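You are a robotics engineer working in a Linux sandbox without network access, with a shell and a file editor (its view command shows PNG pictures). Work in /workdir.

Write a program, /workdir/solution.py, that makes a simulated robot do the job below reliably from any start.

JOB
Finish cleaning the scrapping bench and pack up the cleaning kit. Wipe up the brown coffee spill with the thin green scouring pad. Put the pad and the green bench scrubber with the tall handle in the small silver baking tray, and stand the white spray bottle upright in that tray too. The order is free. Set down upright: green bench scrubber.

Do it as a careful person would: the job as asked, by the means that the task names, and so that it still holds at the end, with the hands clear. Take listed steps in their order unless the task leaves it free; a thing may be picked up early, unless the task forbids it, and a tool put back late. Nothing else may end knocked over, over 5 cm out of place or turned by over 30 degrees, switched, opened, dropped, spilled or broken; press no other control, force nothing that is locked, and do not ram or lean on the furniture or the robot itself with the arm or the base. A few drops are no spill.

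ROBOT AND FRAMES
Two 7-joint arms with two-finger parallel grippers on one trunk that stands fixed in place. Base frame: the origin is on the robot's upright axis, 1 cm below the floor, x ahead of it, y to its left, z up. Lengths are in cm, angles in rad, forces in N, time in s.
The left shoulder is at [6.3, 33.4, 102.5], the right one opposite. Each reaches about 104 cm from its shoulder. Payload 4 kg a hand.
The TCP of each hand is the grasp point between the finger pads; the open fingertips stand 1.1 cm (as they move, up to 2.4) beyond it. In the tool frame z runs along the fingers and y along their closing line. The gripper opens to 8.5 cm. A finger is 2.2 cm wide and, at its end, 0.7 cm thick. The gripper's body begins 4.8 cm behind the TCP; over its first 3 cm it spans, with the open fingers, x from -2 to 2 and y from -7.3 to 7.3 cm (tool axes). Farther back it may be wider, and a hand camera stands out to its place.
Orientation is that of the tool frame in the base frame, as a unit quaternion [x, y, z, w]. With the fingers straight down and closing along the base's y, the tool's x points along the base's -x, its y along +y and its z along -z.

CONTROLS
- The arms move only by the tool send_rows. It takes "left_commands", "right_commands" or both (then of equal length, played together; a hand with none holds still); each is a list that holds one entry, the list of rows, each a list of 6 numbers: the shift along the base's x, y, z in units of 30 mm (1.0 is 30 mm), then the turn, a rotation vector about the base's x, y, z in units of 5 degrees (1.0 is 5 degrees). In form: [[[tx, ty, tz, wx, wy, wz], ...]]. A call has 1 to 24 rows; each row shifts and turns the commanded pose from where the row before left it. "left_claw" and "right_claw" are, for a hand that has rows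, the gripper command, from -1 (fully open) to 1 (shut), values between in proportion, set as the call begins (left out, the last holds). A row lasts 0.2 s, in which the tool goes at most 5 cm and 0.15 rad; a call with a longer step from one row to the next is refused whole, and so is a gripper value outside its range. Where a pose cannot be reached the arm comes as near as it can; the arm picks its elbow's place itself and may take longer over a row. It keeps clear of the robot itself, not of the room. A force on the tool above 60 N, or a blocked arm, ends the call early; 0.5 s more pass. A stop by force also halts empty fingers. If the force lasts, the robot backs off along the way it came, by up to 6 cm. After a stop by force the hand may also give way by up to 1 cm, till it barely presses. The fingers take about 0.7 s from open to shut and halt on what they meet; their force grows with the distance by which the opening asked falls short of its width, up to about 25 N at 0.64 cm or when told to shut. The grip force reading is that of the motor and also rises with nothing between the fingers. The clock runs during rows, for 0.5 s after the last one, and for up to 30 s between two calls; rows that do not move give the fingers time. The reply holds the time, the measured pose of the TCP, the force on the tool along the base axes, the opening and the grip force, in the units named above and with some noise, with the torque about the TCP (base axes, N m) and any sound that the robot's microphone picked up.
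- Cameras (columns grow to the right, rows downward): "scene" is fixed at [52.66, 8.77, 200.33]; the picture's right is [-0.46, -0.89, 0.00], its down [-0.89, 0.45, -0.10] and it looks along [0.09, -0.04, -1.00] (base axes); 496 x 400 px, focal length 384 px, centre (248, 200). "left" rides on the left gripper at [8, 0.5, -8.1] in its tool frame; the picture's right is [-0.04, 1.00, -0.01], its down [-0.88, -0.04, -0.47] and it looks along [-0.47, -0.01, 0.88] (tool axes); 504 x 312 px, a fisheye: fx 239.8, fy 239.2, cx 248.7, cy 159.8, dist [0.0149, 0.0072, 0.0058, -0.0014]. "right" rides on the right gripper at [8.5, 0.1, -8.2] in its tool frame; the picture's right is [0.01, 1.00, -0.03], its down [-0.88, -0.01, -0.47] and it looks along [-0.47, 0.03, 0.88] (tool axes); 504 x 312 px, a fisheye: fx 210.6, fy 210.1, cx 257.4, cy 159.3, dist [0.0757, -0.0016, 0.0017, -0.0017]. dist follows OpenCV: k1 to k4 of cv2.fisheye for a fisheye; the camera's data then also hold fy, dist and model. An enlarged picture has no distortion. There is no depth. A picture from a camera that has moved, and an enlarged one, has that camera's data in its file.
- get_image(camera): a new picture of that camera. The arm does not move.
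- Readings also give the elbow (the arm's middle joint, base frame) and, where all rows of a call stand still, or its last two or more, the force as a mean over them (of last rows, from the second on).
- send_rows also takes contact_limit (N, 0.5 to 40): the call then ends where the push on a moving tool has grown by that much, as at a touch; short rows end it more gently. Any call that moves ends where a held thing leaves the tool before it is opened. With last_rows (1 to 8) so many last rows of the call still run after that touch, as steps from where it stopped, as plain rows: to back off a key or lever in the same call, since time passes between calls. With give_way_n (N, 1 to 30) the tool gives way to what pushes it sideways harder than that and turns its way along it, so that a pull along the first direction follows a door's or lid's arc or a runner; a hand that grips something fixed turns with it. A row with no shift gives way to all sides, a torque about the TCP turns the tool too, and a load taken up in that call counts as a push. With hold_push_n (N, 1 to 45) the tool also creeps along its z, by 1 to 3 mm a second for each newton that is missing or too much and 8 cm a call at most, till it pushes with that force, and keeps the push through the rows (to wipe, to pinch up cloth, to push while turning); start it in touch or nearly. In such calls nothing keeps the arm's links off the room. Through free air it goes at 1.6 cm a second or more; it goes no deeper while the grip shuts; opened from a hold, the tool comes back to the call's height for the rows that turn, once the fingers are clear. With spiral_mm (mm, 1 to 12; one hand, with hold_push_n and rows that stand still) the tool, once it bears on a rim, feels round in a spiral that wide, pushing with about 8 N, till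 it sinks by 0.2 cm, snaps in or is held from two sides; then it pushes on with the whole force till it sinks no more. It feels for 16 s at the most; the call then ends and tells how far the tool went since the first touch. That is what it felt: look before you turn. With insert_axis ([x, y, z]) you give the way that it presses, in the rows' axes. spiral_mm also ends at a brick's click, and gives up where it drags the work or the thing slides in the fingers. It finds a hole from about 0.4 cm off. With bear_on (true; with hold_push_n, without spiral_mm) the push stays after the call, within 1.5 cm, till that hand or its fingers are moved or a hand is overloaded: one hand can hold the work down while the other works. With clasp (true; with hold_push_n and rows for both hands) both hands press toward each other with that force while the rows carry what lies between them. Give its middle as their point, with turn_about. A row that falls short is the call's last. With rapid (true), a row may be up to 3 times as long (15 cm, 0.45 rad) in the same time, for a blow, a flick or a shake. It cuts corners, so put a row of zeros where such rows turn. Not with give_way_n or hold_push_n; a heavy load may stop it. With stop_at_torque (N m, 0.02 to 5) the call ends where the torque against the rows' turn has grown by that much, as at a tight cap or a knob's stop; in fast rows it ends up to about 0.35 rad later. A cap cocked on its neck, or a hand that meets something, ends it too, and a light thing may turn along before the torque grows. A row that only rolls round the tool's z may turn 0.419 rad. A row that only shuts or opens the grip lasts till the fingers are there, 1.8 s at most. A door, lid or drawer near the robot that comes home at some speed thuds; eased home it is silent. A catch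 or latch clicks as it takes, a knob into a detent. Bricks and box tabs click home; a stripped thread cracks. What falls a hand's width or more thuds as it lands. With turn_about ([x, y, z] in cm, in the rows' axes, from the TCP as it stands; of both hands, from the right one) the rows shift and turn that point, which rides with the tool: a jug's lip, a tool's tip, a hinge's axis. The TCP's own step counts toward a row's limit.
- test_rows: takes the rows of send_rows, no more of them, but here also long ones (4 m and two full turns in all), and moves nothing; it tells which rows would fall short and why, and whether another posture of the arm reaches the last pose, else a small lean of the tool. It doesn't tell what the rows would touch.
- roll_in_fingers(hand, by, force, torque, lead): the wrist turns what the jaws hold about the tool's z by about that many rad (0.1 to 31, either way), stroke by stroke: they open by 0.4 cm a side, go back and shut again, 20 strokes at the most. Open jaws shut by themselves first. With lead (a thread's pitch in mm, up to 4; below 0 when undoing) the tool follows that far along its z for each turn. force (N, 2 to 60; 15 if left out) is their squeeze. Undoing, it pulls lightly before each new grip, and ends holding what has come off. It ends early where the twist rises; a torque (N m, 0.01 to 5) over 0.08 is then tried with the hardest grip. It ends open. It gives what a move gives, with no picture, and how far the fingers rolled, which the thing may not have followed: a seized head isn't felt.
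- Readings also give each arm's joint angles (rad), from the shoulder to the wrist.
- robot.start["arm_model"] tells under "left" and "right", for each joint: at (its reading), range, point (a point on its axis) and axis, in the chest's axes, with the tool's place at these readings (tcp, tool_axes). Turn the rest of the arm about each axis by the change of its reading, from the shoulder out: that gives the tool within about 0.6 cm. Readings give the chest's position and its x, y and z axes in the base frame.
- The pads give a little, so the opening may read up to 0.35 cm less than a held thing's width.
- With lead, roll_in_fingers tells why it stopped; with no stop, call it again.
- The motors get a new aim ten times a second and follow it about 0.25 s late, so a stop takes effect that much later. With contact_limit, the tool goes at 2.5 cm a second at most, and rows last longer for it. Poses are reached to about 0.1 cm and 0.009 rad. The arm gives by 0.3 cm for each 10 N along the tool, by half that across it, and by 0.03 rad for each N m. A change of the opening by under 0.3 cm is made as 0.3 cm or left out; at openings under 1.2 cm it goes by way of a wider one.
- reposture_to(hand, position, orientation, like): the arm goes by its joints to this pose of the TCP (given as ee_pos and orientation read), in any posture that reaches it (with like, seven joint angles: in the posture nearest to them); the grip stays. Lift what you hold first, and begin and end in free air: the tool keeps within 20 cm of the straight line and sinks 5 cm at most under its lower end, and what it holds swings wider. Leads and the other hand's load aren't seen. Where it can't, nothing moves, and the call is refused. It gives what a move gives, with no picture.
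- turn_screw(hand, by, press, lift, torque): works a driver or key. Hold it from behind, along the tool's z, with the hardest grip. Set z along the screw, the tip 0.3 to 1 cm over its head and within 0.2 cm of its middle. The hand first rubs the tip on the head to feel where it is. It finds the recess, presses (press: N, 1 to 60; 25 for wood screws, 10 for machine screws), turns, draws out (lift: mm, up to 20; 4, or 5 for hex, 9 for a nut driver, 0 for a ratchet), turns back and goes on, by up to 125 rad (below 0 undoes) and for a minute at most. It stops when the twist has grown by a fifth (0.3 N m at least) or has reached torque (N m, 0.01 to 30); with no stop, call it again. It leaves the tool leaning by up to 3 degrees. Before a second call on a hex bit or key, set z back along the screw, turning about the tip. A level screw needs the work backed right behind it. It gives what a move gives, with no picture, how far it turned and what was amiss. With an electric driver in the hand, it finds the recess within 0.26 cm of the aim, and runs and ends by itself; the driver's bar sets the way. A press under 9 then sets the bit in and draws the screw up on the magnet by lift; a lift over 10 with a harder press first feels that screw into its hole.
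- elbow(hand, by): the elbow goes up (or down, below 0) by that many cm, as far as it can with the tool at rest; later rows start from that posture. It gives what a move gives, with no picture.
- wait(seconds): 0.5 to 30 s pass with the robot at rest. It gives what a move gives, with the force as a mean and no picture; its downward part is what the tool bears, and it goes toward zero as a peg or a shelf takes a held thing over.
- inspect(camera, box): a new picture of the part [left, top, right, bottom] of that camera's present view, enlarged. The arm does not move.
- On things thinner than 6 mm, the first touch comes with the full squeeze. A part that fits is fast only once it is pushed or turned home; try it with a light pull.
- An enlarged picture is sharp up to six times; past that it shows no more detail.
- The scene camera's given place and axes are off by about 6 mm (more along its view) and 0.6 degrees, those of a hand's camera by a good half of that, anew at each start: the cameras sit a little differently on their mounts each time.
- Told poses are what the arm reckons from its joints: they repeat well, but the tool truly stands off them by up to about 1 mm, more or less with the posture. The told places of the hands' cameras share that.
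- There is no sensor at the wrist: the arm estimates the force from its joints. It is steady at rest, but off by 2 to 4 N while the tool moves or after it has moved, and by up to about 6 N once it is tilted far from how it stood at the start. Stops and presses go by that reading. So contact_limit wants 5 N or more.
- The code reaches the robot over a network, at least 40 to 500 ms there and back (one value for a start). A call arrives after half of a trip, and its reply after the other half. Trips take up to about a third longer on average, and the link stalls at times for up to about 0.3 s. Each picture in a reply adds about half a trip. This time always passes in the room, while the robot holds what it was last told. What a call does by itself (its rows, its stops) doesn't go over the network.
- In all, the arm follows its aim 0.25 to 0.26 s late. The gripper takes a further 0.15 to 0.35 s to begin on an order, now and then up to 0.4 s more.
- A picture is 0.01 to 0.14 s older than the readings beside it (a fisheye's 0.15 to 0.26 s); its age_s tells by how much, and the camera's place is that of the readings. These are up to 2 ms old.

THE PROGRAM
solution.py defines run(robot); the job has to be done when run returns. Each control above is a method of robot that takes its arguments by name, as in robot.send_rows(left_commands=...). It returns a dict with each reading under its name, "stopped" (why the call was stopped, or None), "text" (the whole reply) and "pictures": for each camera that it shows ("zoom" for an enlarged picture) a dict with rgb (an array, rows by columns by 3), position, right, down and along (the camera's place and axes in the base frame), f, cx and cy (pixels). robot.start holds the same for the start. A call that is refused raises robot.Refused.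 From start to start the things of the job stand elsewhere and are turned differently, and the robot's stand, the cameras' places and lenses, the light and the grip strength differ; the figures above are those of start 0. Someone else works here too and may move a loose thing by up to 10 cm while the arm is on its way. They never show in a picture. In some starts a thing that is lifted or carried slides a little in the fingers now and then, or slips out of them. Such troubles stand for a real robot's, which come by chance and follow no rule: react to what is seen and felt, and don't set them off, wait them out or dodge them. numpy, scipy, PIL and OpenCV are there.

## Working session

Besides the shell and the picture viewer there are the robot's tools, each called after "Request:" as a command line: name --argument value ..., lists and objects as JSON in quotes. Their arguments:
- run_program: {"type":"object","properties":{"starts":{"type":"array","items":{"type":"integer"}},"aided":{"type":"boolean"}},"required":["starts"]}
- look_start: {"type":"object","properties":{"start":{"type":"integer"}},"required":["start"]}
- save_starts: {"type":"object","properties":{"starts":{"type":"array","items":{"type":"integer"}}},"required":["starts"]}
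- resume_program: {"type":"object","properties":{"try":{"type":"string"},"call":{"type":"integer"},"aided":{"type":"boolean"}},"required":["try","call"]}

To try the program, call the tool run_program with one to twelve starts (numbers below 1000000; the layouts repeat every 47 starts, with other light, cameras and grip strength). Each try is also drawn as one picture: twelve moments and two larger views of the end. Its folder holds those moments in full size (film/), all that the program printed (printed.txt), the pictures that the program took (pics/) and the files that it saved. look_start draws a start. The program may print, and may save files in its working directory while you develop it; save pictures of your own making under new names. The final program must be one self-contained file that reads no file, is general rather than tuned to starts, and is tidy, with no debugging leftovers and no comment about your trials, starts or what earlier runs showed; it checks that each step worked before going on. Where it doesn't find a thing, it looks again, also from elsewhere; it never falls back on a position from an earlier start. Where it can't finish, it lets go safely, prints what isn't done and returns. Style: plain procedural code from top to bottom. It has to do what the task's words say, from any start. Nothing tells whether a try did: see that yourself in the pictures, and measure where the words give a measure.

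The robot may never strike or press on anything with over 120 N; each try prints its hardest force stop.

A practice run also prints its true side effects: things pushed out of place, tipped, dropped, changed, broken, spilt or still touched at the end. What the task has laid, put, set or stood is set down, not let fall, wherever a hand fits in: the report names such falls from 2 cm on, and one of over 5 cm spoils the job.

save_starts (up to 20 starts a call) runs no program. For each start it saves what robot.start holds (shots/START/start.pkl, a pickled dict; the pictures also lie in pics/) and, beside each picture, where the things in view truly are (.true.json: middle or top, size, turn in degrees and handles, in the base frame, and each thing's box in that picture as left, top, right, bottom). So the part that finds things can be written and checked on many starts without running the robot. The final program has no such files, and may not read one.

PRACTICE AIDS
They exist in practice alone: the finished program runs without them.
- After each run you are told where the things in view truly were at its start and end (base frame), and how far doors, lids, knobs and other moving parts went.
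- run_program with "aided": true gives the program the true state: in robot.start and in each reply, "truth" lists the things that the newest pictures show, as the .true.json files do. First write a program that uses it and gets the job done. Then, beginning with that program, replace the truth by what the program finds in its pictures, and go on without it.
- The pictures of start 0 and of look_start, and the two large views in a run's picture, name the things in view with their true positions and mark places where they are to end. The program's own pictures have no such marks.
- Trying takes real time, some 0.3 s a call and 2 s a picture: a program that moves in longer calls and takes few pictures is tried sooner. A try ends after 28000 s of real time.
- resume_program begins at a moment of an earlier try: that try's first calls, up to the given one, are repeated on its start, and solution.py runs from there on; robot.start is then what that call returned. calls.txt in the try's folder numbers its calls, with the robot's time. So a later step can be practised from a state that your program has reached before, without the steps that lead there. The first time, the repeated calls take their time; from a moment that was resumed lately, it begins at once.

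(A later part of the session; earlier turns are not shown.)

```bash
cd /workdir/dev; cat src/00_head.py src/05_shapes.py src/10_geometry.py src/20_arms.py
```

```text
"""Wipe up the spill with the scouring pad, then pack the pad, the scrubber and the bottle into the tray.

The pad is wider than the jaws open. It is slid under the fingertips over the spill and on to the
bench's front edge, pinched there and laid in the tray. The scrubber is carried by its handle and the
bottle by its neck. Lengths are in cm; angles are in degrees, except for joints and rotation vectors.
"""
import time

import cv2
import numpy as np
from scipy import ndimage
from scipy.linalg import block_diag
from scipy.spatial import ConvexHull
from scipy.spatial.transform import Rotation

HANDS = ("left", "right")
CAMERAS = ("scene", "left", "right")
TALL = ("bottle", "scrubber")
OTHER = {"left": "right", "right": "left"}
UP = np.array([0.0, 0.0, 1.0])
GRID = np.stack(np.meshgrid(np.arange(-10.0, 140.0), np.arange(-135.0, 135.0), 0.0, indexing="ij"), -1)[:, :, 0]
RANDOM = np.random.default_rng(0)

OPEN = 8.5
LEAST_ELBOW_BEND = 0.15
ROLL_JOINT_RESERVE = 0.2
BLOCKED = 1000.0
HOVER = 4.0
STAND_OFF = 13.0
RETREAT = 10.0
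CARRYING_HEIGHT = 4.4
ROWS_BETWEEN_LOOKS = 13
# How far, and toward which bearing, the middle of a carry may leave the straight line.
DETOURS = np.array([(0, 0)] + [(far, angle + 3 * far) for far in (9, 19) for angle in range(0, 360, 60)])
LOOKOUT_SIDE = 85
ROUNDS = 28
STROKE = 22.0
SLIDE_STEP = 0.28
PINCH_WIDTH = 3.8
LAYING_WIDTH = 4.0
HANDLE_TOP = np.array([-6.87, 0.0, 19.6])
HANDLE_AXIS = np.array([-0.41, 0.0, 0.91])
CLEAR_WIDTH = 6.0
RAKING_WIDTH = 2.0
RAKING_FORCE = 17.0
# How far from its foot a fallen thing is pressed on.
BELLIES = {"scrubber": 2.0, "bottle": 7.0}
# How much wider and lower the jaws go to get off a thing, try after try.
RELEASES = [(1.6, 0.0), (1.6, 1.0), (0.8, 1.5), (OPEN, 1.5)]
# Weights in N: of the things, and of the arm as it bears on its elbow, its wrist and its TCP.
WEIGHTS = {"scrubber": 2.5, "bottle": 8.0}
ARM_WEIGHTS = np.array([19.4, 19.0, 11.4])
SHOULDER_TORQUE = 34.3
HELD_WIDTHS = {"pad": (0.2, 1.4), "scrubber": (1.2, 3.2), "bottle": (1.5, 5.2)}
RUBBING = np.array([(3, 2, 0), (-3, 2, 0), (3, -2, 0), (-3, -2, 0), (3, 0, 0), (-3, 0, 0)])
PAD_THICKNESS = 0.9
PAD_BEHIND_EDGE = 2.2
TRAY_FLOOR = 0.35
TRAY_HEIGHT = 2.0
# Half length and half width of each foot, and of the room inside the tray.
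FEET = {"pad": (7.5, 5.0), "scrubber": (8.5, 4.1), "bottle": (5.4, 2.9), "tray": (15.0, 11.0)}
TRAY_ROOM = np.array([14.3, 10.3])
# Holds on the bottle's neck that keep the fingers under its trigger: the least and the most angle between the
# hand's side and the trigger's, the height, the tool's pitch, how far the TCP stays short of the neck, and a cost.
NECK_HOLDS = [(140, 180, 19.1, 0, 0.25, 0), (140, 180, 19.1, 10, 0.25, 0.5),
              (80, 135, 18.3, 0, 0.95, 3), (95, 135, 18.3, 10, 0.95, 3), (70, 100, 18.2, -8, 0.95, 4),
              (30, 65, 18.0, -16, 0.95, 9), (10, 25, 17.5, -8, 0.95, 7), (0, 10, 17.7, -8, 0.95, 4)]
FALLEN_NECK_HOLDS = [(45 + max(pitch, 0) * 0.7, 140, 18.8, pitch, 0.95, abs(pitch) / 8) for pitch in range(-42, 50, 13)]
# A thing counts as level up to one lean and as fallen from another; the ways in which it may have tipped.
LEVEL = 4.5
FALLEN = 9.0
TIPPINGS = [(92, 0), (-92, 0), (60, 0), (-60, 0), (22, 0), (-22, 0), (0, 20), (0, -20), (0, -90)]
USUAL_BENCH_HEIGHT = 92.0
BENCH_DEPTH = 60.0
PICTURE_AGE = 0.3
SETTLING_TIME = 1.5
# How far off the setup may be at first: each camera's shift and turn on its mount, then the bench's height.
SETUP_SPREAD = np.append(np.repeat([0.7, 0.01, 0.35, 0.006, 0.35, 0.006], 3), 3.0)
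SETUP_DRIFT = np.append(0.03 * SETUP_SPREAD[:18], 0.01)

# Boxes (lowest corner, highest corner) to keep clear of, each in its owner's frame. A thing's frame
# lies under the middle of its foot; the bench's lies on its front edge, with x toward the wall.
BOXES = {
    "robot": [((-8, -3, 70), (-2, 3, 220)), ((-9, -47, 0), (18, 47, 75)), ((-99, -200, 0), (-26, 200, 220)),
              ((1, 27.5, 70), (11.5, 39, 107.5)), ((1, -39, 70), (11.5, -27.5, 107.5))],
    "bench": [((0, -200, -99), (70, 200, 0)), ((BENCH_DEPTH, -200, 0), (99, 200, 99)), ((51, -200, 29), (99, 200, 99)),
              ((8, -200, 52), (99, 200, 130))],
    "tray": [((-15, -11, 0), (-14, 11, 2)), ((14, -11, 0), (15, 11, 2)),
             ((-15, -11, 0), (15, -10, 2)), ((-15, 10, 0), (15, 11, 2))],
    "pad": [((-7.5, -5, 0), (7.5, 5, 0.9))],
    "scrubber": [((-8.5, -4.1, 0), (8.5, 4.1, 4)), ((-4.5, -1.1, 4), (0.3, 1.1, 13)),
                 ((-8, -1.1, 13), (-3, 1.1, 20.5))],
    "bottle": [((-5.25, -2.9, 0), (5.25, 2.9, 15)), ((-5.85, -1.6, 15), (3.9, 1.6, 27))],
}
CUPBOARD = ((33, -200, 53), (99, 200, 130))

# Balls round the arm: (share of the way along the bone, radius), and (x, y, z, radius) in the tool frame.
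UPPER_ARM_BALLS = np.array([(0.4, 5.3), (0.6, 5.3), (0.8, 5.8), (1.0, 7.0)])
FOREARM_BALLS = np.array([(0.22, 6.0), (0.42, 4.8), (0.6, 4.3), (0.8, 5.0), (1.0, 5.7)])
HAND_BALLS = np.array([(0, 0, -25.5, 5.0), (0, 0, -20.5, 4.2), (0, 0, -16, 4.6), (0, 0, -12, 4.3), (0, 0, -8.3, 4.1),
                       (5.8, 2.3, -15.5, 2.9), (5.8, -2.3, -15.5, 2.9), (8.4, 0, -9.3, 2.4), (-4.4, 0, -9.8, 2.5)])

# What the things look like: convex parts of one colour, each wrapped round level sections
# (z, middle x, half length, half width, roundness from 0 for a rectangle to 1 for an ellipse).
PARTS = {
    "pad": [("green", [(0, 0, 7.35, 4.9, 0), (0.85, 0, 7.35, 4.9, 0)])],
    "scrubber": [("lime", [(0, 0, 8.45, 3.95, 0), (0.7, 0, 8.45, 3.95, 0)]),
                 ("white", [(0.9, 0, 7.45, 4.15, 1), (1.8, 0, 6.85, 3.6, 1), (5.7, -0.4, 1.85, 1.05, 1)]),
                 ("lime", [(5.7, -1.25, 1.0, 1.05, 1), (8.8, -2, 1.1, 1.07, 1)]),
                 ("lime", [(8.8, -2, 1.1, 1.07, 1), (19.6, -6.87, 1.1, 1.07, 1), (20.25, -6.35, 0.3, 0.6, 1)])],
    "bottle": [("white", [(0.3, 0, 5.2, 2.8, 0.8), (9.3, 0, 5.35, 2.9, 0.8), (11.9, 0, 4.6, 2.55, 0.8),
                          (18.4, 0, 1.35, 1.35, 1)]),
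               ("teal", [(20.8, 0, 1.6, 1.6, 1), (22.6, 0, 1.6, 1.6, 1)]),
               ("teal", [(20.1, -4.1, 0.28, 0.56, 0), (22, -4.35, 0.33, 0.56, 0)]),
               ("teal", [(22, -4.35, 0.33, 0.56, 0), (24.45, -3.75, 0.36, 0.56, 0)]),
               ("teal", [(25.2, -5.2, 0.58, 0.73, 0), (26.7, -5.2, 0.58, 0.73, 0)]),
               ("white", [(23.9, 1.4, 2.3, 1.2, 0.2), (24.95, -0.45, 3.95, 1.2, 0.2), (26.4, -0.8, 3.6, 1.2, 0.2),
                          (26.85, -1.6, 2.8, 1.1, 0.2)])],
}
# Pairs of a bright and a dark line: round the tray (how far each lies outside its outline, and their height),
# and along the bench's edge (how far each lies behind it).
TRAY_CONTRASTS = [(0.0, 0.4, 1.7), (-0.1, 0.3, 1.7), (-0.1, -0.5, 1.7),
                  (-0.7, -1.1, 0.5), (-0.6, -1.0, 0.5), (-0.2, 0.2, 0.5)]
EDGE_CONTRASTS = np.array([(0.25, -0.25), (0.25, 0.75), (0.9, 1.45)])
ALONG_EDGE = np.arange(-60.0, 61.0, 2.0)
# Hue, the spread allowed round it, and the saturations at which a colour begins and is full.
COLOURS = {"green": (130, 30, 0.08, 0.35), "lime": (84, 20, 0.2, 0.6), "teal": (185, 24, 0.12, 0.5),
           "brown": (25, 30, 0.3, 0.6)}

# ---------------------------------------------------------------- geometry

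def turn(axes, degrees):
    """The rotation matrix, or a stack of them, for one angle about each of the named axes."""
    degrees = np.atleast_1d(degrees)
    matrices = Rotation.from_euler(axes, degrees.reshape(-1, len(axes)), degrees=True).as_matrix()
    return matrices.reshape(degrees.shape[:-1] + (3, 3))


def frame(position=(0, 0, 0), rotation=np.eye(3)):
    """One 4x4 pose, or a stack of them."""
    position, rotation = np.asarray(position, float), np.asarray(rotation, float)
    pose = np.zeros(np.broadcast_shapes(position.shape[:-1], rotation.shape[:-2]) + (4, 4))
    pose[..., :3, :3], pose[..., :3, 3], pose[..., 3, 3] = rotation, position, 1.0
    return pose


def shifted(pose, by):
    return frame(pose[..., :3, 3] + np.asarray(by, float), pose[..., :3, :3])


def at_height(pose, height):
    return shifted(pose, (height - pose[..., 2:3, 3]) * UP)


def backed(tool, distance):
    return shifted(tool, -distance * tool[..., :3, 2])


def placed(pose, points):
    """Points given in the frame of each pose, in the base frame."""
    return np.asarray(points, float) @ np.swapaxes(pose[..., :3, :3], -1, -2) + pose[..., None, :3, 3]


def heading(degrees):
    angle = np.radians(degrees)
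    return np.stack([np.cos(angle), np.sin(angle), 0 * angle], -1)


def bearing(vector):
    return np.degrees(np.arctan2(vector[..., 1], vector[..., 0]))


def wrap(degrees, period=360.0):
    return (degrees + period / 2) % period - period / 2


def length(vector):
    return np.linalg.norm(vector, axis=-1)


def turn_between(first, second):
    """Rotation vectors, in base axes, that lead from the first poses to the second."""
    change = second[..., :3, :3] @ np.swapaxes(first[..., :3, :3], -1, -2)
    return Rotation.from_matrix(change.reshape(-1, 3, 3)).as_rotvec().reshape(change.shape[:-1])


def apart(first, second):
    """How unlike two poses are: their distance, and 1 cm for each 0.1 rad of turn."""
    return length(first[..., :3, 3] - second[..., :3, 3]) + 10 * length(turn_between(first, second))


def lean(pose):
    return np.degrees(np.arccos(np.clip(pose[2, 2], -1, 1)))


def between(first, second, steps):
    """Evenly spaced poses after the first, up to and with the second."""
    first, second = np.broadcast_arrays(first, second)
    share = np.arange(1, steps + 1)[:, None] / steps
    turns = turn_between(first, second)[..., None, :] * share
    rotation = Rotation.from_rotvec(turns.reshape(-1, 3)).as_matrix().reshape(turns.shape + (3,))
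    start, end = first[..., None, :3, 3], second[..., None, :3, 3]
    return frame(start + share * (end - start), rotation @ first[..., None, :3, :3])


def combinations(*choices):
    """Every combination of the choices, as one flat array for each."""
    return [values.ravel() for values in np.meshgrid(*choices, indexing="ij")]


def aim(azimuth, pitch, roll=0.0):
    """Tool axes: fingers toward azimuth, pitch below level, camera on top at no roll."""
    angles = np.stack(np.broadcast_arrays(azimuth, np.add(pitch, 90.0), np.add(roll, 180.0)), -1)
    return turn("ZYZ", angles)

# ---------------------------------------------------------------- arm kinematics

def read_arm(start, hand):
    """The joints of one arm, in the base frame."""
    model = start["arm_model"][hand]
    chest = frame(start["chest position"], Rotation.from_matrix(np.transpose(start["chest axes"])).as_matrix())
    axes = np.array(model["axis"]) @ chest[:3, :3].T
    arm = {"at": np.array(model["at"]), "range": np.array(model["range"]), "torque": SHOULDER_TORQUE,
           "points": placed(chest, model["point"]), "axes": axes / length(axes)[:, None],
           "tool": chest @ frame(model["tcp"], Rotation.from_matrix(np.transpose(model["tool_axes"])).as_matrix())}
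    points, axes, tool = chain(arm, np.zeros(7))
    arm.update(shoulder=points[1], signs=np.sign(axes.sum(1)), straight=tool[:3, :3],
               bones=np.diff([points[1, 2], points[3, 2], points[5, 2], tool[2, 3]]))
    return arm


def chain(arm, joints):
    """Joint places, joint axes and tool pose for each set of joint angles."""
    rotation = np.broadcast_to(np.eye(3), joints.shape[:-1] + (3, 3))
    shift = np.zeros(joints.shape[:-1] + (3,))
    points, axes = [], []
    for index, (point, axis) in enumerate(zip(arm["points"], arm["axes"])):
        points.append(rotation @ point + shift)
        axes.append(rotation @ axis)
        angle = (joints[..., index] - arm["at"][index])[..., None, None]
        cross = np.cross(np.eye(3), axis)
        rotation = rotation @ (np.eye(3) + np.sin(angle) * cross + (1 - np.cos(angle)) * (cross @ cross))
        shift = points[-1] - rotation @ point
    return np.stack(points, -2), np.stack(axes, -2), frame(shift, rotation) @ arm["tool"]


def settle(arm, joints, goal, rounds):
    """The least joint motion toward the goal poses, and the miss that remains."""
    for count in range(rounds + 1):
        points, axes, tool = chain(arm, joints)
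        twist = np.cross(tool[..., :3, :3], goal[..., :3, :3], axis=-2).sum(-1) / 2
        error = np.concatenate([(goal[..., :3, 3] - tool[..., :3, 3]) / 100, twist], -1)
        if count == rounds:
            return joints, 100 * length(error)
        effect = np.concatenate([np.cross(axes, tool[..., None, :3, 3] - points) / 100, axes], -1)
        square = np.swapaxes(effect, -1, -2) @ effect + 2e-5 * np.eye(6)
        step = (effect @ np.linalg.solve(square, error[..., None]))[..., 0]
        joints = joints + step / np.maximum(1.0, np.abs(step).max(-1, keepdims=True) / 0.5)


def slack(arm, joints, miss):
    """How far the joints are from their ends; below zero where the pose is out of reach."""
    room = np.minimum(joints - arm["range"][:, 0], arm["range"][:, 1] - joints)
    room[..., 3] = np.minimum(room[..., 3], joints[..., 3] - LEAST_ELBOW_BEND)
    room[..., ::2] -= ROLL_JOINT_RESERVE
    return np.where(miss < 0.3, room.min(-1), -1.0)


def spare_torque(arm, joints, weight):
    """How many N m the shoulder's motor has left with this weight in the hand."""
    points, axes, tool = chain(arm, joints)
    levers = np.stack([points[..., 3, :], points[..., 5, :], tool[..., :3, 3]], -1) - arm["shoulder"][:, None]
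    moment = np.cross(levers @ (ARM_WEIGHTS + (0, 0, weight)), UP) / 100
    return arm["torque"] - np.abs((moment * axes[..., 1, :]).sum(-1))


def posture(arm, goals, swivel=0.0):
    """Joint angles and slack for a stack of poses, the elbow swivelled from its highest place."""
    upper, fore, hand = arm["bones"]
    reach = goals[:, :3, 3] - hand * goals[:, :3, 2] - arm["shoulder"]
    span = length(reach)
    bend = np.arccos(np.clip((span ** 2 - upper ** 2 - fore ** 2) / (2 * upper * fore), -0.95, 0.99))
    tilt = np.arccos(reach[:, 2] / span) - np.arctan2(fore * np.sin(bend), upper + fore * np.cos(bend))
    shoulder = (Rotation.from_rotvec(reach * (np.radians(swivel) / span)[:, None])
                * Rotation.from_euler("ZY", np.column_stack([np.radians(bearing(reach)), tilt])))
    forearm = (shoulder * Rotation.from_rotvec(bend[:, None] * [0, 1, 0])).as_matrix()
    wrist = np.swapaxes(forearm, 1, 2) @ goals[:, :3, :3] @ arm["straight"].T
    triples = []
    for m in (shoulder.as_matrix(), wrist):
        one, other = (np.column_stack([np.arctan2(sign * m[:, 1, 2], sign * m[:, 0, 2]),
                                       sign * np.arccos(np.clip(m[:, 2, 2], -1, 1)),
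                                       np.arctan2(sign * m[:, 2, 1], -sign * m[:, 2, 0])]) for sign in (1, -1))
        triples.append(np.where((length(one) < length(other))[:, None], one, other))
    joints, miss = settle(arm, np.column_stack([triples[0], bend, triples[1]]) * arm["signs"], goals, 5)
    return joints, slack(arm, joints, miss)


def track(arm, joints, paths):
    """The joint angles that rows along each path lead to, and their slack."""
    trail, slacks = [], []
    for index in range(paths.shape[1]):
        joints, miss = settle(arm, joints, paths[:, index], 3)
        trail.append(joints)
        slacks.append(slack(arm, joints, miss))
    return np.stack(trail, 1), np.stack(slacks, 1)
```

```bash
cd /workdir/dev; cat src/25_calls.py src/30_room.py src/40_travel.py src/50_cameras.py
```

```text
# ---------------------------------------------------------------- readings and straight moves

def tool_now(world, hand):
    readings = world["readings"]
    return frame(readings[hand + "_ee_pos"], Rotation.from_quat(readings[hand + "_orientation"]).as_matrix())


def joints_now(world, hand):
    return np.array(world["readings"][hand + "_joint angles"])


def opening(world, hand):
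    return float(np.clip(world["readings"][hand + "_width"], 0.0, OPEN))


def require(condition, trouble):
    if not condition:
        raise RuntimeError(trouble)


def follow(robot, world, hand, path, width=None, **options):
    """Send one row for each pose of the path; tells whether all of them ran."""
    poses = np.concatenate([[tool_now(world, hand)], path])
    rows = np.hstack([np.diff(poses[:, :3, 3], axis=0) / 3, np.degrees(turn_between(poses[:-1], poses[1:])) / 5])
    if width is not None:
        options[hand + "_claw"] = float(1 - 2 * width / OPEN)
    for first in range(0, len(rows), 24):
        world["readings"] = robot.send_rows(**{hand + "_commands": [rows[first:first + 24].tolist()]}, **options)
        if world["readings"]["stopped"]:
            return False
    return True


def steps(first, second, step=2.0):
    """The poses of the rows that lead straight from one pose to another, so many cm a row."""
    rows = max(length(second[:3, 3] - first[:3, 3]) / step, length(turn_between(first, second)) / 0.08, 1)
    return between(first, second, int(np.ceil(rows)))


def move(robot, world, hand, goal, step=2.0, **options):
    """Go straight to a pose; tells whether nothing stopped the hand."""
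    return follow(robot, world, hand, steps(tool_now(world, hand), goal, step), **options)


def set_jaws(robot, world, hand, width):
    if abs(opening(world, hand) - width) > 0.25:
        follow(robot, world, hand, [tool_now(world, hand)], width)
    return opening(world, hand)


# ---------------------------------------------------------------- keeping clear

def fingertip(width):
    """How far the fingertips stand beyond the TCP at an opening."""
    return np.sqrt(5.7 ** 2 - (width / 2 - 0.47) ** 2) - 3.25


def balls(arm, joints, width):
    """Centres and radii of the balls that wrap an arm and its hand."""
    points, _, tool = chain(arm, joints)
    shoulder, elbow, wrist = (points[..., None, index, :] for index in (1, 3, 5))
    tip = fingertip(width)
    finger = np.array([(0, width / 2 + 0.7, tip - 1.0, 1.25), (0, width / 2 + 0.7, tip - 2.8, 1.3),
                       (0, width / 2 + 1.7, tip - 4.4, 1.8), (0, 4.7 + width / 15, -6.0 - width / 6, 1.9)])
    hand = np.vstack([HAND_BALLS, finger, finger * (1, -1, 1, 1)])
    centres = [shoulder + UPPER_ARM_BALLS[:, :1] * (elbow - shoulder), elbow + FOREARM_BALLS[:, :1] * (wrist - elbow),
               placed(tool, hand[:, :3])]
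    return np.concatenate(centres, -2), np.concatenate([UPPER_ARM_BALLS[:, 1], FOREARM_BALLS[:, 1], hand[:, 3]])


def balls_now(world, hand):
    return balls(world["arms"][hand], joints_now(world, hand), opening(world, hand))


def unease(gap, wanted):
    """A cost that grows as a gap falls short of the wanted one and is prohibitive at a touch."""
    return 10 * np.maximum(1 - gap / wanted, 0) ** 3 + np.where(gap < 0.25, BLOCKED * (1.25 - gap), 0)


def box_gaps(world, name, points):
    """For each of the boxes of a thing or a piece of furniture, how far outside of it the points are."""
    inverse = np.linalg.inv(world["poses"][name]).astype(np.float32)
    local = inverse[:3, :3] @ points.reshape(-1, 3).T.astype(np.float32) + inverse[:3, 3:]
    gaps = []
    for low, high in np.array(BOXES[name], np.float32)[..., None]:
        outside = np.maximum(low - local, local - high)
        gaps.append(np.sqrt((np.maximum(outside, 0) ** 2).sum(0)) + np.minimum(outside.max(0), 0))
    return np.reshape(gaps, (len(gaps), *points.shape[:-1]))


def crowding(world, hand, centres, radii, spared=(), wanted=5.0):
    """The cost of how near each set of balls comes to the room, the things and the other arm at its lookout."""
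    other, centres, radii = OTHER[hand], np.float32(centres), np.float32(radii)
    others, other_radii = map(np.float32, balls(world["arms"][other], world["lookouts"][other], OPEN))
    flat = centres.reshape(-1, 3).T
    squares = (others ** 2).sum(1)[:, None] - 2 * others @ flat + (flat ** 2).sum(0)
    distance = (np.sqrt(np.abs(squares)) - other_radii[:, None]).min(0).reshape(centres.shape[:-1])
    cost = unease((distance - radii).min(-1) - 3.0, wanted).astype(float)
    for name in sorted(set(world["poses"]) - set(spared)):
        cost += unease((box_gaps(world, name, centres) - radii).min(-1), wanted).sum(0)
    return cost


def strain(least_slack):
    return 10 * np.maximum(1 - least_slack / 0.4, 0) ** 2 + BLOCKED * (least_slack < 0.03)


def stance(world, hand, tools, width, spared=()):
    """The best joint angles for each tool pose, and their cost."""
    arm = world["arms"][hand]
    joints, costs = np.zeros((len(tools), 7)), np.full(len(tools), 2 * BLOCKED)
    todo = length(backed(tools, arm["bones"][2])[:, :3, 3] - arm["shoulder"]) < arm["bones"][:2].sum()
    for swivel in (0, 35, -35):
        todo &= costs > 3
        if todo.any():
            tried, room = posture(arm, tools[todo], swivel)
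            cost = strain(room) + crowding(world, hand, *balls(arm, tried, width), spared) + abs(swivel) / 35
            joints[todo] = np.where((cost < costs[todo])[:, None], tried, joints[todo])
            costs[todo] = np.minimum(cost, costs[todo])
    return joints, costs


def along(world, hand, joints, paths, width, spared=()):
    """The joint angles and the cost at each pose of each path, setting out from the given joint angles."""
    arm = world["arms"][hand]
    trail, room = track(arm, joints, paths)
    return trail, strain(room) + crowding(world, hand, *balls(arm, trail, width), spared)


def cheapest(costs, count):
    """The indices of so many of the lowest costs, without the blocked ones."""
    order = np.argsort(costs)[:count]
    return order[costs[order] < BLOCKED]


def worsening(costs):
    """By how much the costs along each way exceed what they have to be, coming from its two ends."""
    onward, backward = (np.minimum.accumulate(costs[..., ::way], axis=-1)[..., ::way] for way in (1, -1))
    return costs - np.maximum(onward, backward)


def improve(cost_of, guesses, spread, rounds, keep):
    """Random search: the best few guesses are varied less and less. Gives guesses and costs, best first."""
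    costs = cost_of(guesses)
    for scale in np.geomspace(1.0, 0.1, rounds):
        parents = np.resize(np.argsort(costs)[:keep], len(guesses))
        guesses, costs = guesses[parents], costs[parents]
        varied = guesses + scale * np.asarray(spread) * RANDOM.standard_normal(guesses.shape)
        varied_costs = cost_of(varied)
        better = varied_costs < costs
        guesses[better], costs[better] = varied[better], varied_costs[better]
    order = np.argsort(costs)
    return guesses[order], costs[order]


# ---------------------------------------------------------------- travel through free air

def route_costs(world, hand, routes, count):
    """The cost at so many points of each leg of each route of joint angles, closest together at the leg's ends.

    What the hand carries is best kept low and over the bench.
    """
    arm, load = world["arms"][hand], world["load"]
    share = np.sin(np.linspace(0, np.pi / 2, count))[:, None] ** 2
    joints = (routes[:, :-1, None] + share * np.diff(routes, axis=1)[:, :, None]).reshape(len(routes), -1, 7)
    (centres, radii), costs = balls(arm, joints, opening(world, hand)), strain(slack(arm, joints, 0.0)) / 3
    if load.get("hand") != hand:
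        return costs + crowding(world, hand, centres, radii, wanted=9.0)
    skin = placed(chain(arm, joints)[2] @ np.linalg.inv(load["grip"]), world["models"][load["name"]]["skin"][:8])
    depth, _, height = np.moveaxis(placed(np.linalg.inv(world["poses"]["bench"]), skin.mean(-2)), -1, 0)
    costs += np.interp(depth, (-20, 0, 7), (5, 3, 0)) + np.interp(height, (14, 44), (0, 3))
    centres, radii = np.concatenate([centres, skin], -2), np.append(radii, np.zeros(8))
    return costs + crowding(world, hand, centres, radii, [load["name"]], wanted=7.0)


def joint_route(world, hand, goal):
    """Joint angles to pass on a clear way to the goal angles."""
    start = joints_now(world, hand)

    def through(vias):
        return np.concatenate([np.tile(start, (len(vias), 1, 1)), vias, np.tile(goal, (len(vias), 1, 1))], 1)

    def cost_of(vias):
        costs, legs = route_costs(world, hand, through(vias), 20), length(np.diff(through(vias), axis=1))
        return 2 * costs.mean(1) + worsening(costs).max(1) + legs.sum(1)

    if worsening(route_costs(world, hand, np.array([[start, goal]]), 150)).max() < 1.0:
        return [goal]
    straight = np.tile(start + np.array([[1 / 3], [2 / 3]]) * (goal - start), (32, 1, 1))
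    for spread in (0.25, 0.35, 0.5, 0.8):
        vias, _ = improve(cost_of, straight, spread, rounds=22, keep=3)
        if worsening(route_costs(world, hand, through(vias[:1]), 100)).max() < 16 * spread:
            return [*vias[0], goal]
    raise RuntimeError(f"no clear way for the {hand} arm")


def travel(robot, world, hand, goal):
    """Go by the joints, in legs on which the tool keeps near the straight line."""
    arm, start = world["arms"][hand], joints_now(world, hand)
    if np.abs(goal - start).max() < 0.2 and apart(chain(arm, goal)[2], tool_now(world, hand)) < 0.6:
        return
    route = joint_route(world, hand, goal)
    while route:
        start = joints_now(world, hand)
        tools = chain(arm, np.linspace(start, route[0], 12))[2]
        way = tools[:, :3, 3]
        if length(way - np.linspace(way[0], way[-1], 12)).max() > 14 or way[:, 2].min() < way[[0, -1], 2].min() - 3:
            route.insert(0, (start + route[0]) / 2)
            continue
        try:
            world["readings"] = robot.reposture_to(
                hand=hand, position=way[-1].tolist(), like=route[0].tolist(),
                orientation=Rotation.from_matrix(tools[-1, :3, :3]).as_quat().tolist())
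        except robot.Refused:
            if np.abs(route[0] - start).max() > 0.3:
                route.insert(0, (start + route[0]) / 2)
                continue
            follow(robot, world, hand, tools[1:], contact_limit=15)
        require(not world["readings"]["stopped"], f"the {hand} arm was stopped on its way")
        route.pop(0)


def lookout(world, hand, target, side):
    """Joint angles near the shoulder, swung out so far to the side, from which the hand's camera sees the target."""
    arm = world["arms"][hand]
    swing, out, height = combinations(np.arange(-60, 131, 10), (22, 29, 36), (22, 28, 34))
    around = bearing(target - arm["shoulder"]) + np.sign(arm["shoulder"][1]) * swing
    wrist = arm["shoulder"] + out[:, None] * heading(around) + height[:, None] * UP
    sight = target - wrist
    rotation = aim(bearing(sight), np.degrees(np.arcsin(-sight[:, 2] / length(sight))) - 10)
    joints, room = posture(arm, frame(wrist + arm["bones"][2] * rotation[:, :, 2], rotation))
    centres, radii = balls(arm, joints, OPEN)
    watched = target + np.column_stack(combinations((-25, -12, 0, 12), np.arange(-36, 37, 12), -8))
    if "tray" in world["poses"]:
        on_tray = np.column_stack(combinations((-15, -5, 5, 15), (-11, 0, 11), (0, 15)))
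        watched = np.vstack([watched, placed(world["poses"]["tray"], on_tray)])
    rays = watched - world["scene camera"]
    off_ray = length(np.cross((centres - world["scene camera"])[:, :, None], rays / length(rays)[:, None]))
    shading = (off_ray < radii[:, None]).any(1).mean(1)
    cost = crowding(world, hand, centres, radii, wanted=10.0) + strain(room) + 12 * shading
    return joints[np.argmin(cost + ((swing - side) / 40) ** 2 - (height + out) / 20)]


def lift_fingers(robot, world):
    """Take the fingertips off the pad, if they are on it."""
    hand, world["pressing"] = world["pressing"], None
    if hand:
        move(robot, world, hand, shifted(tool_now(world, hand), HOVER * UP), step=1.0)


def park(robot, world, hand):
    lift_fingers(robot, world)
    travel(robot, world, hand, world["lookouts"][hand])


def reach_out(robot, world, hand, joints):
    """Bring one arm to work; the other waits at its lookout."""
    park(robot, world, OTHER[hand])
    world["working"] = hand
    travel(robot, world, hand, joints)


def stand_back(robot, world, side=None):
    """Bring both arms to their lookouts: to new ones, if told how far out to the side."""
    for hand in (world["working"], OTHER[world["working"]]):
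        if side is not None:
            world["lookouts"][hand] = lookout(world, hand, world["middle"], side)
        park(robot, world, hand)
        set_jaws(robot, world, hand, max(opening(world, hand), CLEAR_WIDTH))


# ---------------------------------------------------------------- cameras

def grey_of(picture):
    """The colour that the steel of the bench has in a camera."""
    lit = picture["rgb"][picture["rgb"].min(-1) > 45].astype(np.float32)
    return np.median(lit / lit.mean(1, keepdims=True), axis=0) * np.median(lit.mean(1))


def make_view(world, camera, picture):
    """A picture as maps of how much each pixel has of each colour."""
    grey = world["greys"].setdefault(camera, grey_of(picture))
    rgb = cv2.GaussianBlur(picture["rgb"].astype(np.float32) / grey, (0, 0), 0.6)
    hue, saturation, value = cv2.split(cv2.cvtColor(rgb, cv2.COLOR_RGB2HSV))
    maps = {colour: np.clip((spread - np.abs(wrap(hue - middle))) / 6, 0, 1) * np.clip(value / 0.15 - 1.5, 0, 1)
            * np.clip((saturation - faint) / (full - faint), 0, 1)
            for colour, (middle, spread, faint, full) in COLOURS.items()}
    _, green, blue = cv2.split(rgb)
    maps["tint"] = 2 * (blue - green) / (green + 0.3)
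    maps["white"] = np.maximum(2 * np.log(blue.clip(0.1) / 0.7) + 2 * maps["tint"], 1.4 * maps["teal"])
    maps["light"] = np.log(rgb.mean(-1) + 0.5)
    axes = Rotation.from_matrix(np.column_stack([picture["right"], picture["down"], picture["along"]])).as_matrix()
    return {"camera": CAMERAS.index(camera), "told": frame(picture["position"], axes), "lens": picture, "maps": maps}


def take_views(robot, world, cameras=CAMERAS):
    time.sleep(PICTURE_AGE)
    return [make_view(world, camera, robot.get_image(camera=camera)["pictures"][camera]) for camera in cameras]


def eye_of(view, setup):
    """A camera's pose. The setup holds each camera's shift and turn on its mount, then the bench's height."""
    shift, twist = setup[:18].reshape(3, 2, 3)[view["camera"]]
    return view["told"] @ frame(shift, Rotation.from_rotvec(twist).as_matrix())


def sample(view, eye, image, points):
    """The values of an image where the view shows the points; NaN outside of it."""
    lens = view["lens"]
    x, y, z = np.moveaxis((points - eye[:3, 3]) @ eye[:3, :3], -1, 0)
    radius = np.hypot(x, y) + 1e-9
    angle = np.arctan2(radius, z)
    if lens.get("model") == "fisheye":
        scale = angle * np.polyval([*lens["dist"][::-1], 1.0], angle ** 2) / radius
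    else:
        scale = np.tan(angle) / radius
    scale = np.where(angle < 1.05, scale, 1e6)
    pixels = [lens["cy"] + lens.get("fy", lens["f"]) * scale * y - 0.5, lens["cx"] + lens["f"] * scale * x - 0.5]
    return ndimage.map_coordinates(image, pixels, order=1, cval=np.nan)


def hidden(world, eye, points, poses):
    """Which of the points lie behind an arm, or behind a thing at one of these poses."""
    sight = points - eye[:3, 3]
    behind = np.zeros(len(points), bool)
    for hand in HANDS:
        centres, radii = balls_now(world, hand)
        centres = centres - eye[:3, 3]
        nearest = np.clip(sight @ centres.T / length(sight)[:, None], 0, length(sight)[:, None])
        behind |= ((length(centres) ** 2 - nearest ** 2 < radii ** 2) & (length(centres) > radii + 1)).any(1)
    for name in set(poses) & set(world["models"]):
        inverse = np.linalg.inv(poses[name])
        for planes in world["models"][name]["planes"]:
            rate = sight @ inverse[:3, :3].T @ planes[:, :3].T + 1e-12
            share = -(planes @ inverse @ eye[:, 3] + 0.1) / rate
            behind |= np.where(rate < 0, share, 0).max(1, initial=0) < np.where(rate > 0, share, 1).min(1, initial=1)
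    return behind


def in_sight(world, view, points):
    eye = eye_of(view, world["setup"])
    things = {name: pose for name, pose in world["poses"].items() if name != "tray"}
    return ~np.isnan(sample(view, eye, view["maps"]["light"], points)) & ~hidden(world, eye, points, things)
```

```bash
cd /workdir/dev; cat src/55_things.py src/57_lines.py src/58_look.py
```

```text
# ---------------------------------------------------------------- finding the things

def spread_out(points, count):
    """So many of the points, as far apart as they can be."""
    chosen = points[:1]
    while len(chosen) < count:
        chosen = np.vstack([chosen, points[length(points[:, None] - chosen).min(1).argmax()]])
    return chosen


def build_model(parts):
    """Points along a thing's edges with the two faces that meet there, and the planes that bound its parts."""
    circle = heading(np.arange(9, 360, 18))[:, :2]
    model = {key: [] for key in ("points", "faces", "colours", "probes", "probe colours")}
    planes = []
    for colour, sections in parts:
        rings = [[(x + half_x * u, half_y * v, z) for u, v in np.sign(circle) * np.abs(circle) ** power]
                 for z, x, half_x, half_y, power in sections]
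        hull = ConvexHull(np.unique(np.concatenate(rings), axis=0))
        planes.append(np.unique(hull.equations.round(4), axis=0))
        points = []
        for (face, corner), neighbour in np.ndenumerate(hull.neighbors):
            normals = hull.equations[[face, neighbour], :3]
            if face < neighbour and normals[0] @ normals[1] < 0.9999:
                first, second = hull.points[np.delete(hull.simplices[face], corner)]
                count = int(length(second - first) / 0.7) + 1
                points += list(np.linspace(first, second, 2 * count + 1)[1::2])
                model["faces"] += [normals] * count
        probes = 0.85 * spread_out(np.array(points), 48 // len(parts)) + 0.15 * hull.points.mean(0)
        model["points"] += points
        model["colours"] += [colour] * len(points)
        model["probes"] += list(probes)
        model["probe colours"] += [colour] * len(probes)
    model = {key: np.array(values) for key, values in model.items()}
    return {**model, "planes": planes, "skin": spread_out(model["points"], 45)}


def build_models():
    """The models of the things, and the planes that bound what else may hide them: the tray's walls, the cupboard."""
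    def bounds(boxes):
        return {"planes": [np.column_stack([np.vstack([-np.eye(3), np.eye(3)]), np.append(low, np.negative(high))])
                           for low, high in boxes]}

    things = {name: build_model(parts) for name, parts in PARTS.items()}
    return {**things, "tray": bounds(BOXES["tray"]), "bench": bounds([CUPBOARD])}


def outline_misses(world, name, pose, view, eye, span):
    """Points of a thing's outline in a view, their normals, how far out its colour ends, and how sharply."""
    model = world["models"][name]
    points, faces = placed(pose, model["points"]), model["faces"] @ pose[:3, :3].T
    facing = (faces * (points - eye[:3, 3])[:, None]).sum(-1)
    shown = facing[:, 0] * facing[:, 1] < 0
    shown[shown] = ~hidden(world, eye, points[shown], {**world["poses"], name: pose})
    points, colours = points[shown], model["colours"][shown]
    normals = (np.abs(facing[shown, ::-1, None]) * faces[shown]).sum(1)
    normals /= length(normals)[:, None]
    step = np.maximum(0.5 * length(points - eye[:3, 3]) / view["lens"]["f"], span / 14)[:, None]
    offsets = step * np.arange(-17, 18)
    profiles = np.zeros(offsets.shape)
    for colour in set(colours):
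        own = colours == colour
        profiles[own] = sample(view, eye, view["maps"][colour],
                               points[own, None] + offsets[own, :, None] * normals[own, None])
    drops, offsets = np.nan_to_num(profiles[:, :-6] - profiles[:, 6:]), offsets[:, 3:-3]
    best = np.argmax(drops * (1 - (offsets / (span + 2 * step)) ** 2).clip(0), axis=1)[:, None]
    weights = drops.clip(1e-3) ** 3 * (np.abs(np.arange(29) - best) <= 3)
    misses = (weights * offsets).sum(1) / weights.sum(1)
    sharpness = np.clip(np.take_along_axis(drops, best, 1)[:, 0] / 0.3 - 0.3, 0, 1)
    inside = ~np.isnan(profiles[:, 17])
    return points[inside], normals[inside], misses[inside], sharpness[inside]


def fit(world, name, pose, views, rest):
    """Draw a thing's outline onto the edges of its colours; the cameras' mounts give way as well.

    With rest, the thing keeps its lean and stands that high over the bench. A pinched pad keeps to its plane.
    """
    setup, trust = world["setup"].copy(), np.linalg.inv(world["doubt"])
    stiffness = np.diag([0.3, 0.3, 0.3, 50, 50, 10] if rest is None else [0.1, 0.1, 0.1, 1e9, 1e9, 5])
    if name == world["load"].get("name") == "pad":
        axes = block_diag(pose[:3, :3], pose[:3, :3])
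        stiffness = axes @ np.diag([0.3, 0.3, 1e5, 1e7, 1e7, 10]) @ axes.T
    for span in (2.0, 1.6, 1.2, 0.9, 0.6, 0.5, 0.4):
        information = block_diag(stiffness, trust)
        pull = np.concatenate([np.zeros(6), trust @ (world["setup"] - setup)])
        if rest is not None:
            row = np.eye(25)[2] - np.eye(25)[24]
            information += 400 * np.outer(row, row)
            pull += 400 * row * (setup[18] + rest - pose[2, 3])
        matched, shown = 0.0, 0
        for view in views:
            eye = eye_of(view, setup)
            points, normals, misses, sharpness = outline_misses(world, name, pose, view, eye, span)
            rows, first = np.zeros((len(points), 25)), 6 + 6 * view["camera"]
            rows[:, :6] = np.hstack([normals, np.cross(points - pose[:3, 3], normals)])
            rows[:, first:first + 3] = -normals @ eye[:3, :3]
            rows[:, first + 3:first + 6] = -np.cross(points - eye[:3, 3], normals) @ eye[:3, :3]
            agreement = sharpness / (1 + (misses / (0.6 * span)) ** 2)
            pixel = length(points - eye[:3, 3]) / view["lens"]["f"]
            weights = agreement / (0.15 + pixel) ** 2
            swelling = weights * pixel  # blur makes a whole outline look a pixel wider or narrower
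            weighted = rows.T * weights - np.outer(swelling @ rows, swelling) / (swelling @ pixel + 1)
            information += weighted @ rows
            pull += weighted @ misses
            matched, shown = matched + agreement.sum(), shown + len(points)
        doubt = np.linalg.inv(information)
        change = doubt @ pull
        pose = frame(pose[:3, 3] + change[:3], Rotation.from_rotvec(change[3:6]).as_matrix() @ pose[:3, :3])
        setup += change[6:]
    return {"pose": pose, "match": matched / (shown + 15), "evidence": matched - 0.3 * shown,
            "setup": setup, "doubt": doubt[6:, 6:]}


def on_bench(world, spots, rest=0.0):
    """Level poses from spots, which are rows of x, y and yaw."""
    spots = np.asarray(spots, float)
    return frame(spots * (1, 1, 0) + (world["setup"][18] + rest) * UP, turn("z", spots[..., 2:]))


def spot_of(pose):
    return np.stack([pose[..., 0, 3], pose[..., 1, 3], bearing(pose[..., :3, 0])], -1)


def from_above(world, view, image, height):
    """An image as it falls on the grid, at a height over the bench."""
    return sample(view, eye_of(view, world["setup"]), image, GRID + (world["setup"][18] + height) * UP)


def gathered(fields, offsets):
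    """For each cell of the grid, the mean of the fields at their offsets from it."""
    return sum(np.roll(field, -offset[:2], (0, 1))
               for field, offset in zip(fields, np.round(offsets).astype(int))) / len(offsets)


def best_spots(world, scores, yaws, count):
    """The spots on the bench and within reach at which scores by yaw and grid cell peak."""
    allowed = np.min([length(GRID - arm["shoulder"] * (1, 1, 0)) for arm in world["arms"].values()], axis=0) < 115
    if "bench" in world["poses"]:
        allowed &= np.abs(placed(np.linalg.inv(world["poses"]["bench"]), GRID)[..., 0] - 28) < 31
    peaks = np.argwhere((scores == ndimage.maximum_filter(scores, 5, mode="wrap")) & allowed)
    index, row, column = peaks[np.argsort(-scores[tuple(peaks.T)])[:count]].T
    return GRID[row, column] + yaws[index, None] * UP


def likely_poses(world, name, views, tipping=(0, 0)):
    """The poses at which a thing, tipped so far about its x and y, best meets all its colours."""
    model, yaws, scores = world["models"][name], np.arange(0, 360, 12), 1.0
    skin = model["skin"] @ turn("xy", tipping).T
    resting = frame(-np.append(skin.mean(0)[:2], skin[:, 2].min()), turn("xy", tipping))
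    for colour in np.unique(model["probe colours"]):
        probes, fields = placed(resting, model["probes"][model["probe colours"] == colour]), {}
        for height in np.unique(probes[:, 2].round()):
            field = sum(np.nan_to_num(from_above(world, view, view["maps"][colour], height)) for view in views)
            fields[height] = cv2.GaussianBlur(field, (0, 0), 0.6) - 0.8 * cv2.GaussianBlur(field, (0, 0), 6)
        fields = [fields[height] for height in probes[:, 2].round()]
        scores = scores * np.clip([gathered(fields, probes @ turn("z", yaw).T) for yaw in yaws], 0, None)
    spots = best_spots(world, scores, yaws, 6)
    return on_bench(world, [*spots, spots[0] + 180 * UP]) @ resting


# ---------------------------------------------------------------- finding the bench, the tray and the spill

def grain(world, views, height):
    """How clearly an edge runs through each grid cell: a complex number with twice the bearing of its normal."""
    total = 0
    for view in views:
        images = [from_above(world, view, cv2.GaussianBlur(view["maps"][key], (0, 0), 1.0), height)
                  for key in ("light", "tint")]
        slopes = [(cv2.Scharr(image, -1, 0, 1) + 1j * cv2.Scharr(image, -1, 1, 0)) / 32 for image in images]
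        slopes = np.nan_to_num(slopes)
        total = total + (slopes ** 2).sum(0) / ((np.abs(slopes) ** 2).sum(0) + 0.015 ** 2)
    return ndimage.gaussian_filter(total, 0.7)


def onto_contrast(world, views, spot, pairs, yaw_limit):
    """The pose near a spot at which, of pairs of points in its frame, the first are the brighter, and how clearly.

    The first half of the pairs fixes the shift along its x, the second half that along its y.
    """
    shifts, yaws = np.arange(-1.4, 1.41, 0.1), spot[2] + np.linspace(-yaw_limit, yaw_limit, 15)
    turned = on_bench(world, np.column_stack(combinations(spot[0], spot[1], yaws)))
    points = placed((turned[:, None] @ frame(shifts[:, None] * (1, 1, 0)))[:, :, None], pairs)
    contrast, count = 0, 0
    for view in views:
        eye = eye_of(view, world["setup"])
        shown = in_sight(world, view, placed(on_bench(world, spot), pairs[0]))
        light = sample(view, eye, view["maps"]["light"], points)
        contrast = contrast + shown * np.nan_to_num(np.tanh(-10 * np.diff(light, axis=-2))).clip(0)
        count = count + shown
    halves = contrast.reshape(len(yaws), len(shifts), 2, -1).sum(-1) / (count.reshape(2, -1).sum(-1) + 30)
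    best = halves.max(1).sum(1).argmax()
    return turned[best] @ frame([*shifts[halves[best].argmax(0)], 0]), halves[best].max(0).min()


def find_edge(world, views):
    """A spot on the clearest straight edge between the robot and the things, turned toward the things."""
    things = np.array([world["poses"][name][:3, 3] * (1, 1, 0) for name in PARTS if name in world["poses"]])
    yaw, back = combinations(np.arange(-90.0, 91.0), np.arange(10.0, 56.0, 0.5))
    spots = things.mean(0) - back[:, None] * heading(yaw) + yaw[:, None] * UP
    depths = ((things[:, None] - spots) * heading(yaw)).sum(-1)
    ahead = np.min([((spots - arm["shoulder"]) * heading(yaw)).sum(-1) for arm in world["arms"].values()], axis=0)
    spots = spots[(depths.min(0) > 0) & (depths.max(0) < 62) & (ahead > 8) & ((spots * heading(yaw)).sum(-1) > 28)]
    require(len(spots), "the things found do not fit on one bench")
    cells = placed(on_bench(world, spots), np.column_stack(combinations(0.0, ALONG_EDGE, 0.0))) - GRID[0, 0]
    edges = ndimage.map_coordinates(grain(world, views, 0.0), np.moveaxis(cells[..., :2], -1, 0), order=1)
    return spots[np.argmax((edges.mean(1) * np.exp(-2j * np.radians(spots[:, 2]))).real)]


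def locate_bench(world, views):
    spot = spot_of(world["poses"]["bench"]) if "bench" in world["poses"] else find_edge(world, views)
    pairs = [np.column_stack(combinations(np.tile(across, 2), ALONG_EDGE, 0.2)) for across in EDGE_CONTRASTS.T]
    world["poses"]["bench"] = onto_contrast(world, views, spot, pairs, 1.5)[0]


def locate_tray(world, views):
    """Find the tray as the rectangle of its size whose rim shows best; tells whether it was found."""
    side = np.linspace(-0.9, 0.9, 16)
    sides = np.array([np.column_stack(combinations(*ends, 1.0))
                      for ends in ((-1, side), (1, side), (side, -1), (side, 1))])
    edges, yaws, scores = grain(world, views, 1.3), np.arange(0, 180, 4), []
    for yaw in yaws:
        across = (edges * np.exp(-2j * np.radians(yaw))).real.astype(np.float32)
        shown = [gathered([sign * across] * len(side), points * (*FEET["tray"], 0) @ turn("z", yaw).T)
                 for sign, points in zip((1, 1, -1, -1), sides)]
        scores.append(np.prod(np.clip(shown, 0.02, None), axis=0) ** 0.25)
    sizes = [[(*np.add(FEET["tray"], out), height) for out in outs] for *outs, height in TRAY_CONTRASTS]
    pairs = (sides.reshape(-1, 1, 1, 3) * sizes).reshape(-1, 2, 3).swapaxes(0, 1)
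    spots, known = best_spots(world, np.array(scores), yaws, 3), world["poses"].get("tray")
    if known is not None:
        spots = np.vstack([spot_of(known), spots])
        spots[:, 2] = spots[0, 2] + wrap(spots[:, 2] - spots[0, 2], 180)
    poses, clarities = zip(*[onto_contrast(world, views, spot, pairs, 3.5) for spot in spots])
    pose, clarity = onto_contrast(world, views, spot_of(poses[np.argmax(clarities)]), pairs, 2.1)
    rival = clarities[0] * (apart(poses[0], pose) > 1.2)  # any but the likeliest place has to show much more clearly
    if clarity < np.clip(1.7 * rival, 0.17, 0.32):
        return False
    world["poses"]["tray"] = pose if known is None or apart(known, pose) > 1.2 else between(known, pose, 2)[0]
    return True


def brownness(world, views, cells):
    """How brown each cell of the bench is in the views that show it, and whether any does."""
    points = cells + world["setup"][18] * UP
    total, count = np.zeros((2, len(cells)))
    for view in views:
        brown = sample(view, eye_of(view, world["setup"]), view["maps"]["brown"], points)
        shown = in_sight(world, view, points)
        total, count = total + np.where(shown, brown, 0), count + shown
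    return total / np.maximum(count, 1), count > 0


def find_spill(world, views):
    """The grid cells of the largest brown patch on the bench, or None."""
    top = np.abs(placed(np.linalg.inv(world["poses"]["bench"]), GRID)[..., 0] - 29) < 27
    brown = np.zeros(top.shape)
    brown[top] = brownness(world, views, GRID[top])[0]
    patches, count = ndimage.label(brown > 0.35)
    amounts = ndimage.sum(brown > 0.6, patches, np.arange(count + 1))
    return GRID[patches == amounts.argmax()] if amounts.max() > 5 else None


# ---------------------------------------------------------------- looking

def best_of(fits):
    return max(fits, key=lambda fitted: fitted["evidence"])


def fit_standing(world, name, pose, views):
    return fit(world, name, on_bench(world, spot_of(pose)), views, TRAY_FLOOR * over_tray(world, pose))


def fit_freely(world, name, guesses, views):
    found = best_of([fit(world, name, pose, views, None) for pose in guesses])
    return best_of([found, fit(world, name, found["pose"], views, None)])


def accept(world, name, found, least):
    """Note a fitted pose if it matches well enough, and tell whether it does."""
    if found["match"] > least:
        world["poses"][name] = found["pose"]
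    return found["match"] > least


def clearance(world, name, pose):
    """How high over the bench the lowest point of a thing is."""
    return placed(pose, world["models"][name]["points"])[:, 2].min() - world["setup"][18]


def locate(world, name, views):
    """Find a thing in the views and note its pose; tells whether it was found."""
    if name == "tray":
        return locate_tray(world, views)
    if world["load"].get("name") == name:
        return locate_load(world, views)
    known = world["poses"].get(name)
    if name in TALL and known is not None and lean(known) > FALLEN and locate_lying(world, name, views):
        return True
    found, least = best_of([fit_standing(world, name, pose, views) for pose in likely_poses(world, name, views)]), 0.33
    if known is not None:
        unmoved = fit_standing(world, name, known, views)
        found, least = (unmoved, least) if unmoved["evidence"] + 12 > found["evidence"] else (found, 0.4)
    leaning = fit_freely(world, name, [found["pose"]], views)
    if (lean(leaning["pose"]) > LEVEL and leaning["match"] > found["match"] + 0.05
            and leaning["evidence"] > found["evidence"] + 15 and clearance(world, name, leaning["pose"]) > -0.7):
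        return accept(world, name, leaning, 0.4)
    if found["match"] > 0.48:
        world["setup"], world["doubt"] = found["setup"], found["doubt"] + np.diag(SETUP_DRIFT ** 2)
    return accept(world, name, found, least)


def locate_lying(world, name, views):
    """Find a fallen thing where it was last seen, if possible with the same lean and its lowest point on the bench."""
    known = world["poses"][name]
    rest = known[2, 3] - world["setup"][18] - clearance(world, name, known)
    resting, free = fit(world, name, known, views, rest), fit_freely(world, name, [known], views)
    return accept(world, name, free if free["match"] > resting["match"] + 0.05 else resting, 0.38)


def locate_fallen(world, name, views):
    guesses = np.concatenate([likely_poses(world, name, views, tipping)[:3] for tipping in TIPPINGS])
    return accept(world, name, fit_freely(world, name, guesses, views), 0.42)


def locate_load(world, views):
    """See how the held thing sits in the fingers; tells whether that shows. A hand sees its own pad only edge on."""
    load, name = world["load"], world["load"]["name"]
    tool, held = tool_now(world, load["hand"]), np.linalg.inv(load["grip"])
    world["poses"][name] = tool @ held
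    views = [view for view in views if name in TALL or CAMERAS[view["camera"]] != load["hand"]]
    found = accept(world, name, fit_freely(world, name, [tool @ held], views), 0.5)
    if not found:
        sunk, swung = combinations((0, 2.5, 5) if name in TALL else 0, (-36, -18, 0, 18, 36))
        guesses = shifted(tool @ frame(rotation=turn("y", swung[:, None])) @ held, -sunk[:, None] * UP)
        found = (accept(world, name, fit_freely(world, name, guesses, views), 0.33 if name in TALL else 0.48)
                 or name in TALL and locate_fallen(world, name, views))
    load["grip"] = np.linalg.inv(world["poses"][name]) @ tool
    return found


def look(robot, world, needed, also=(), cameras=CAMERAS):
    """Find the needed thing anew, and the others as far as they show; tells whether the needed one was found."""
    views = take_views(robot, world, cameras)
    found = locate(world, needed, views)
    for name in also:
        if name != needed:
            locate(world, name, views)
    return found


def survey(robot, world):
    """With the arms out of the way, find everything anew; from other lookouts where something is missing."""
    for side in (None, 40, 0, 110):
        stand_back(robot, world, side)
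        views = take_views(robot, world)
        missing = [name for name in PARTS if not locate(world, name, views)]
        missing = [name for name in missing if not (name in world["poses"] and locate_fallen(world, name, views))]
        if len(missing) < len(PARTS):
            locate_bench(world, views)
            missing += [] if locate(world, "tray", views) else ["tray"]
            if world["spill"] is None:
                world["spill"] = find_spill(world, views)
            else:
                brown, shown = brownness(world, views, world["spill"])
                world["spill"] = world["spill"][(brown > 0.12) | ~shown]
            missing += ["spill"] if world["spill"] is None else []
        if not missing:
            break
    if side is not None:
        stand_back(robot, world, LOOKOUT_SIDE)
    return missing
```

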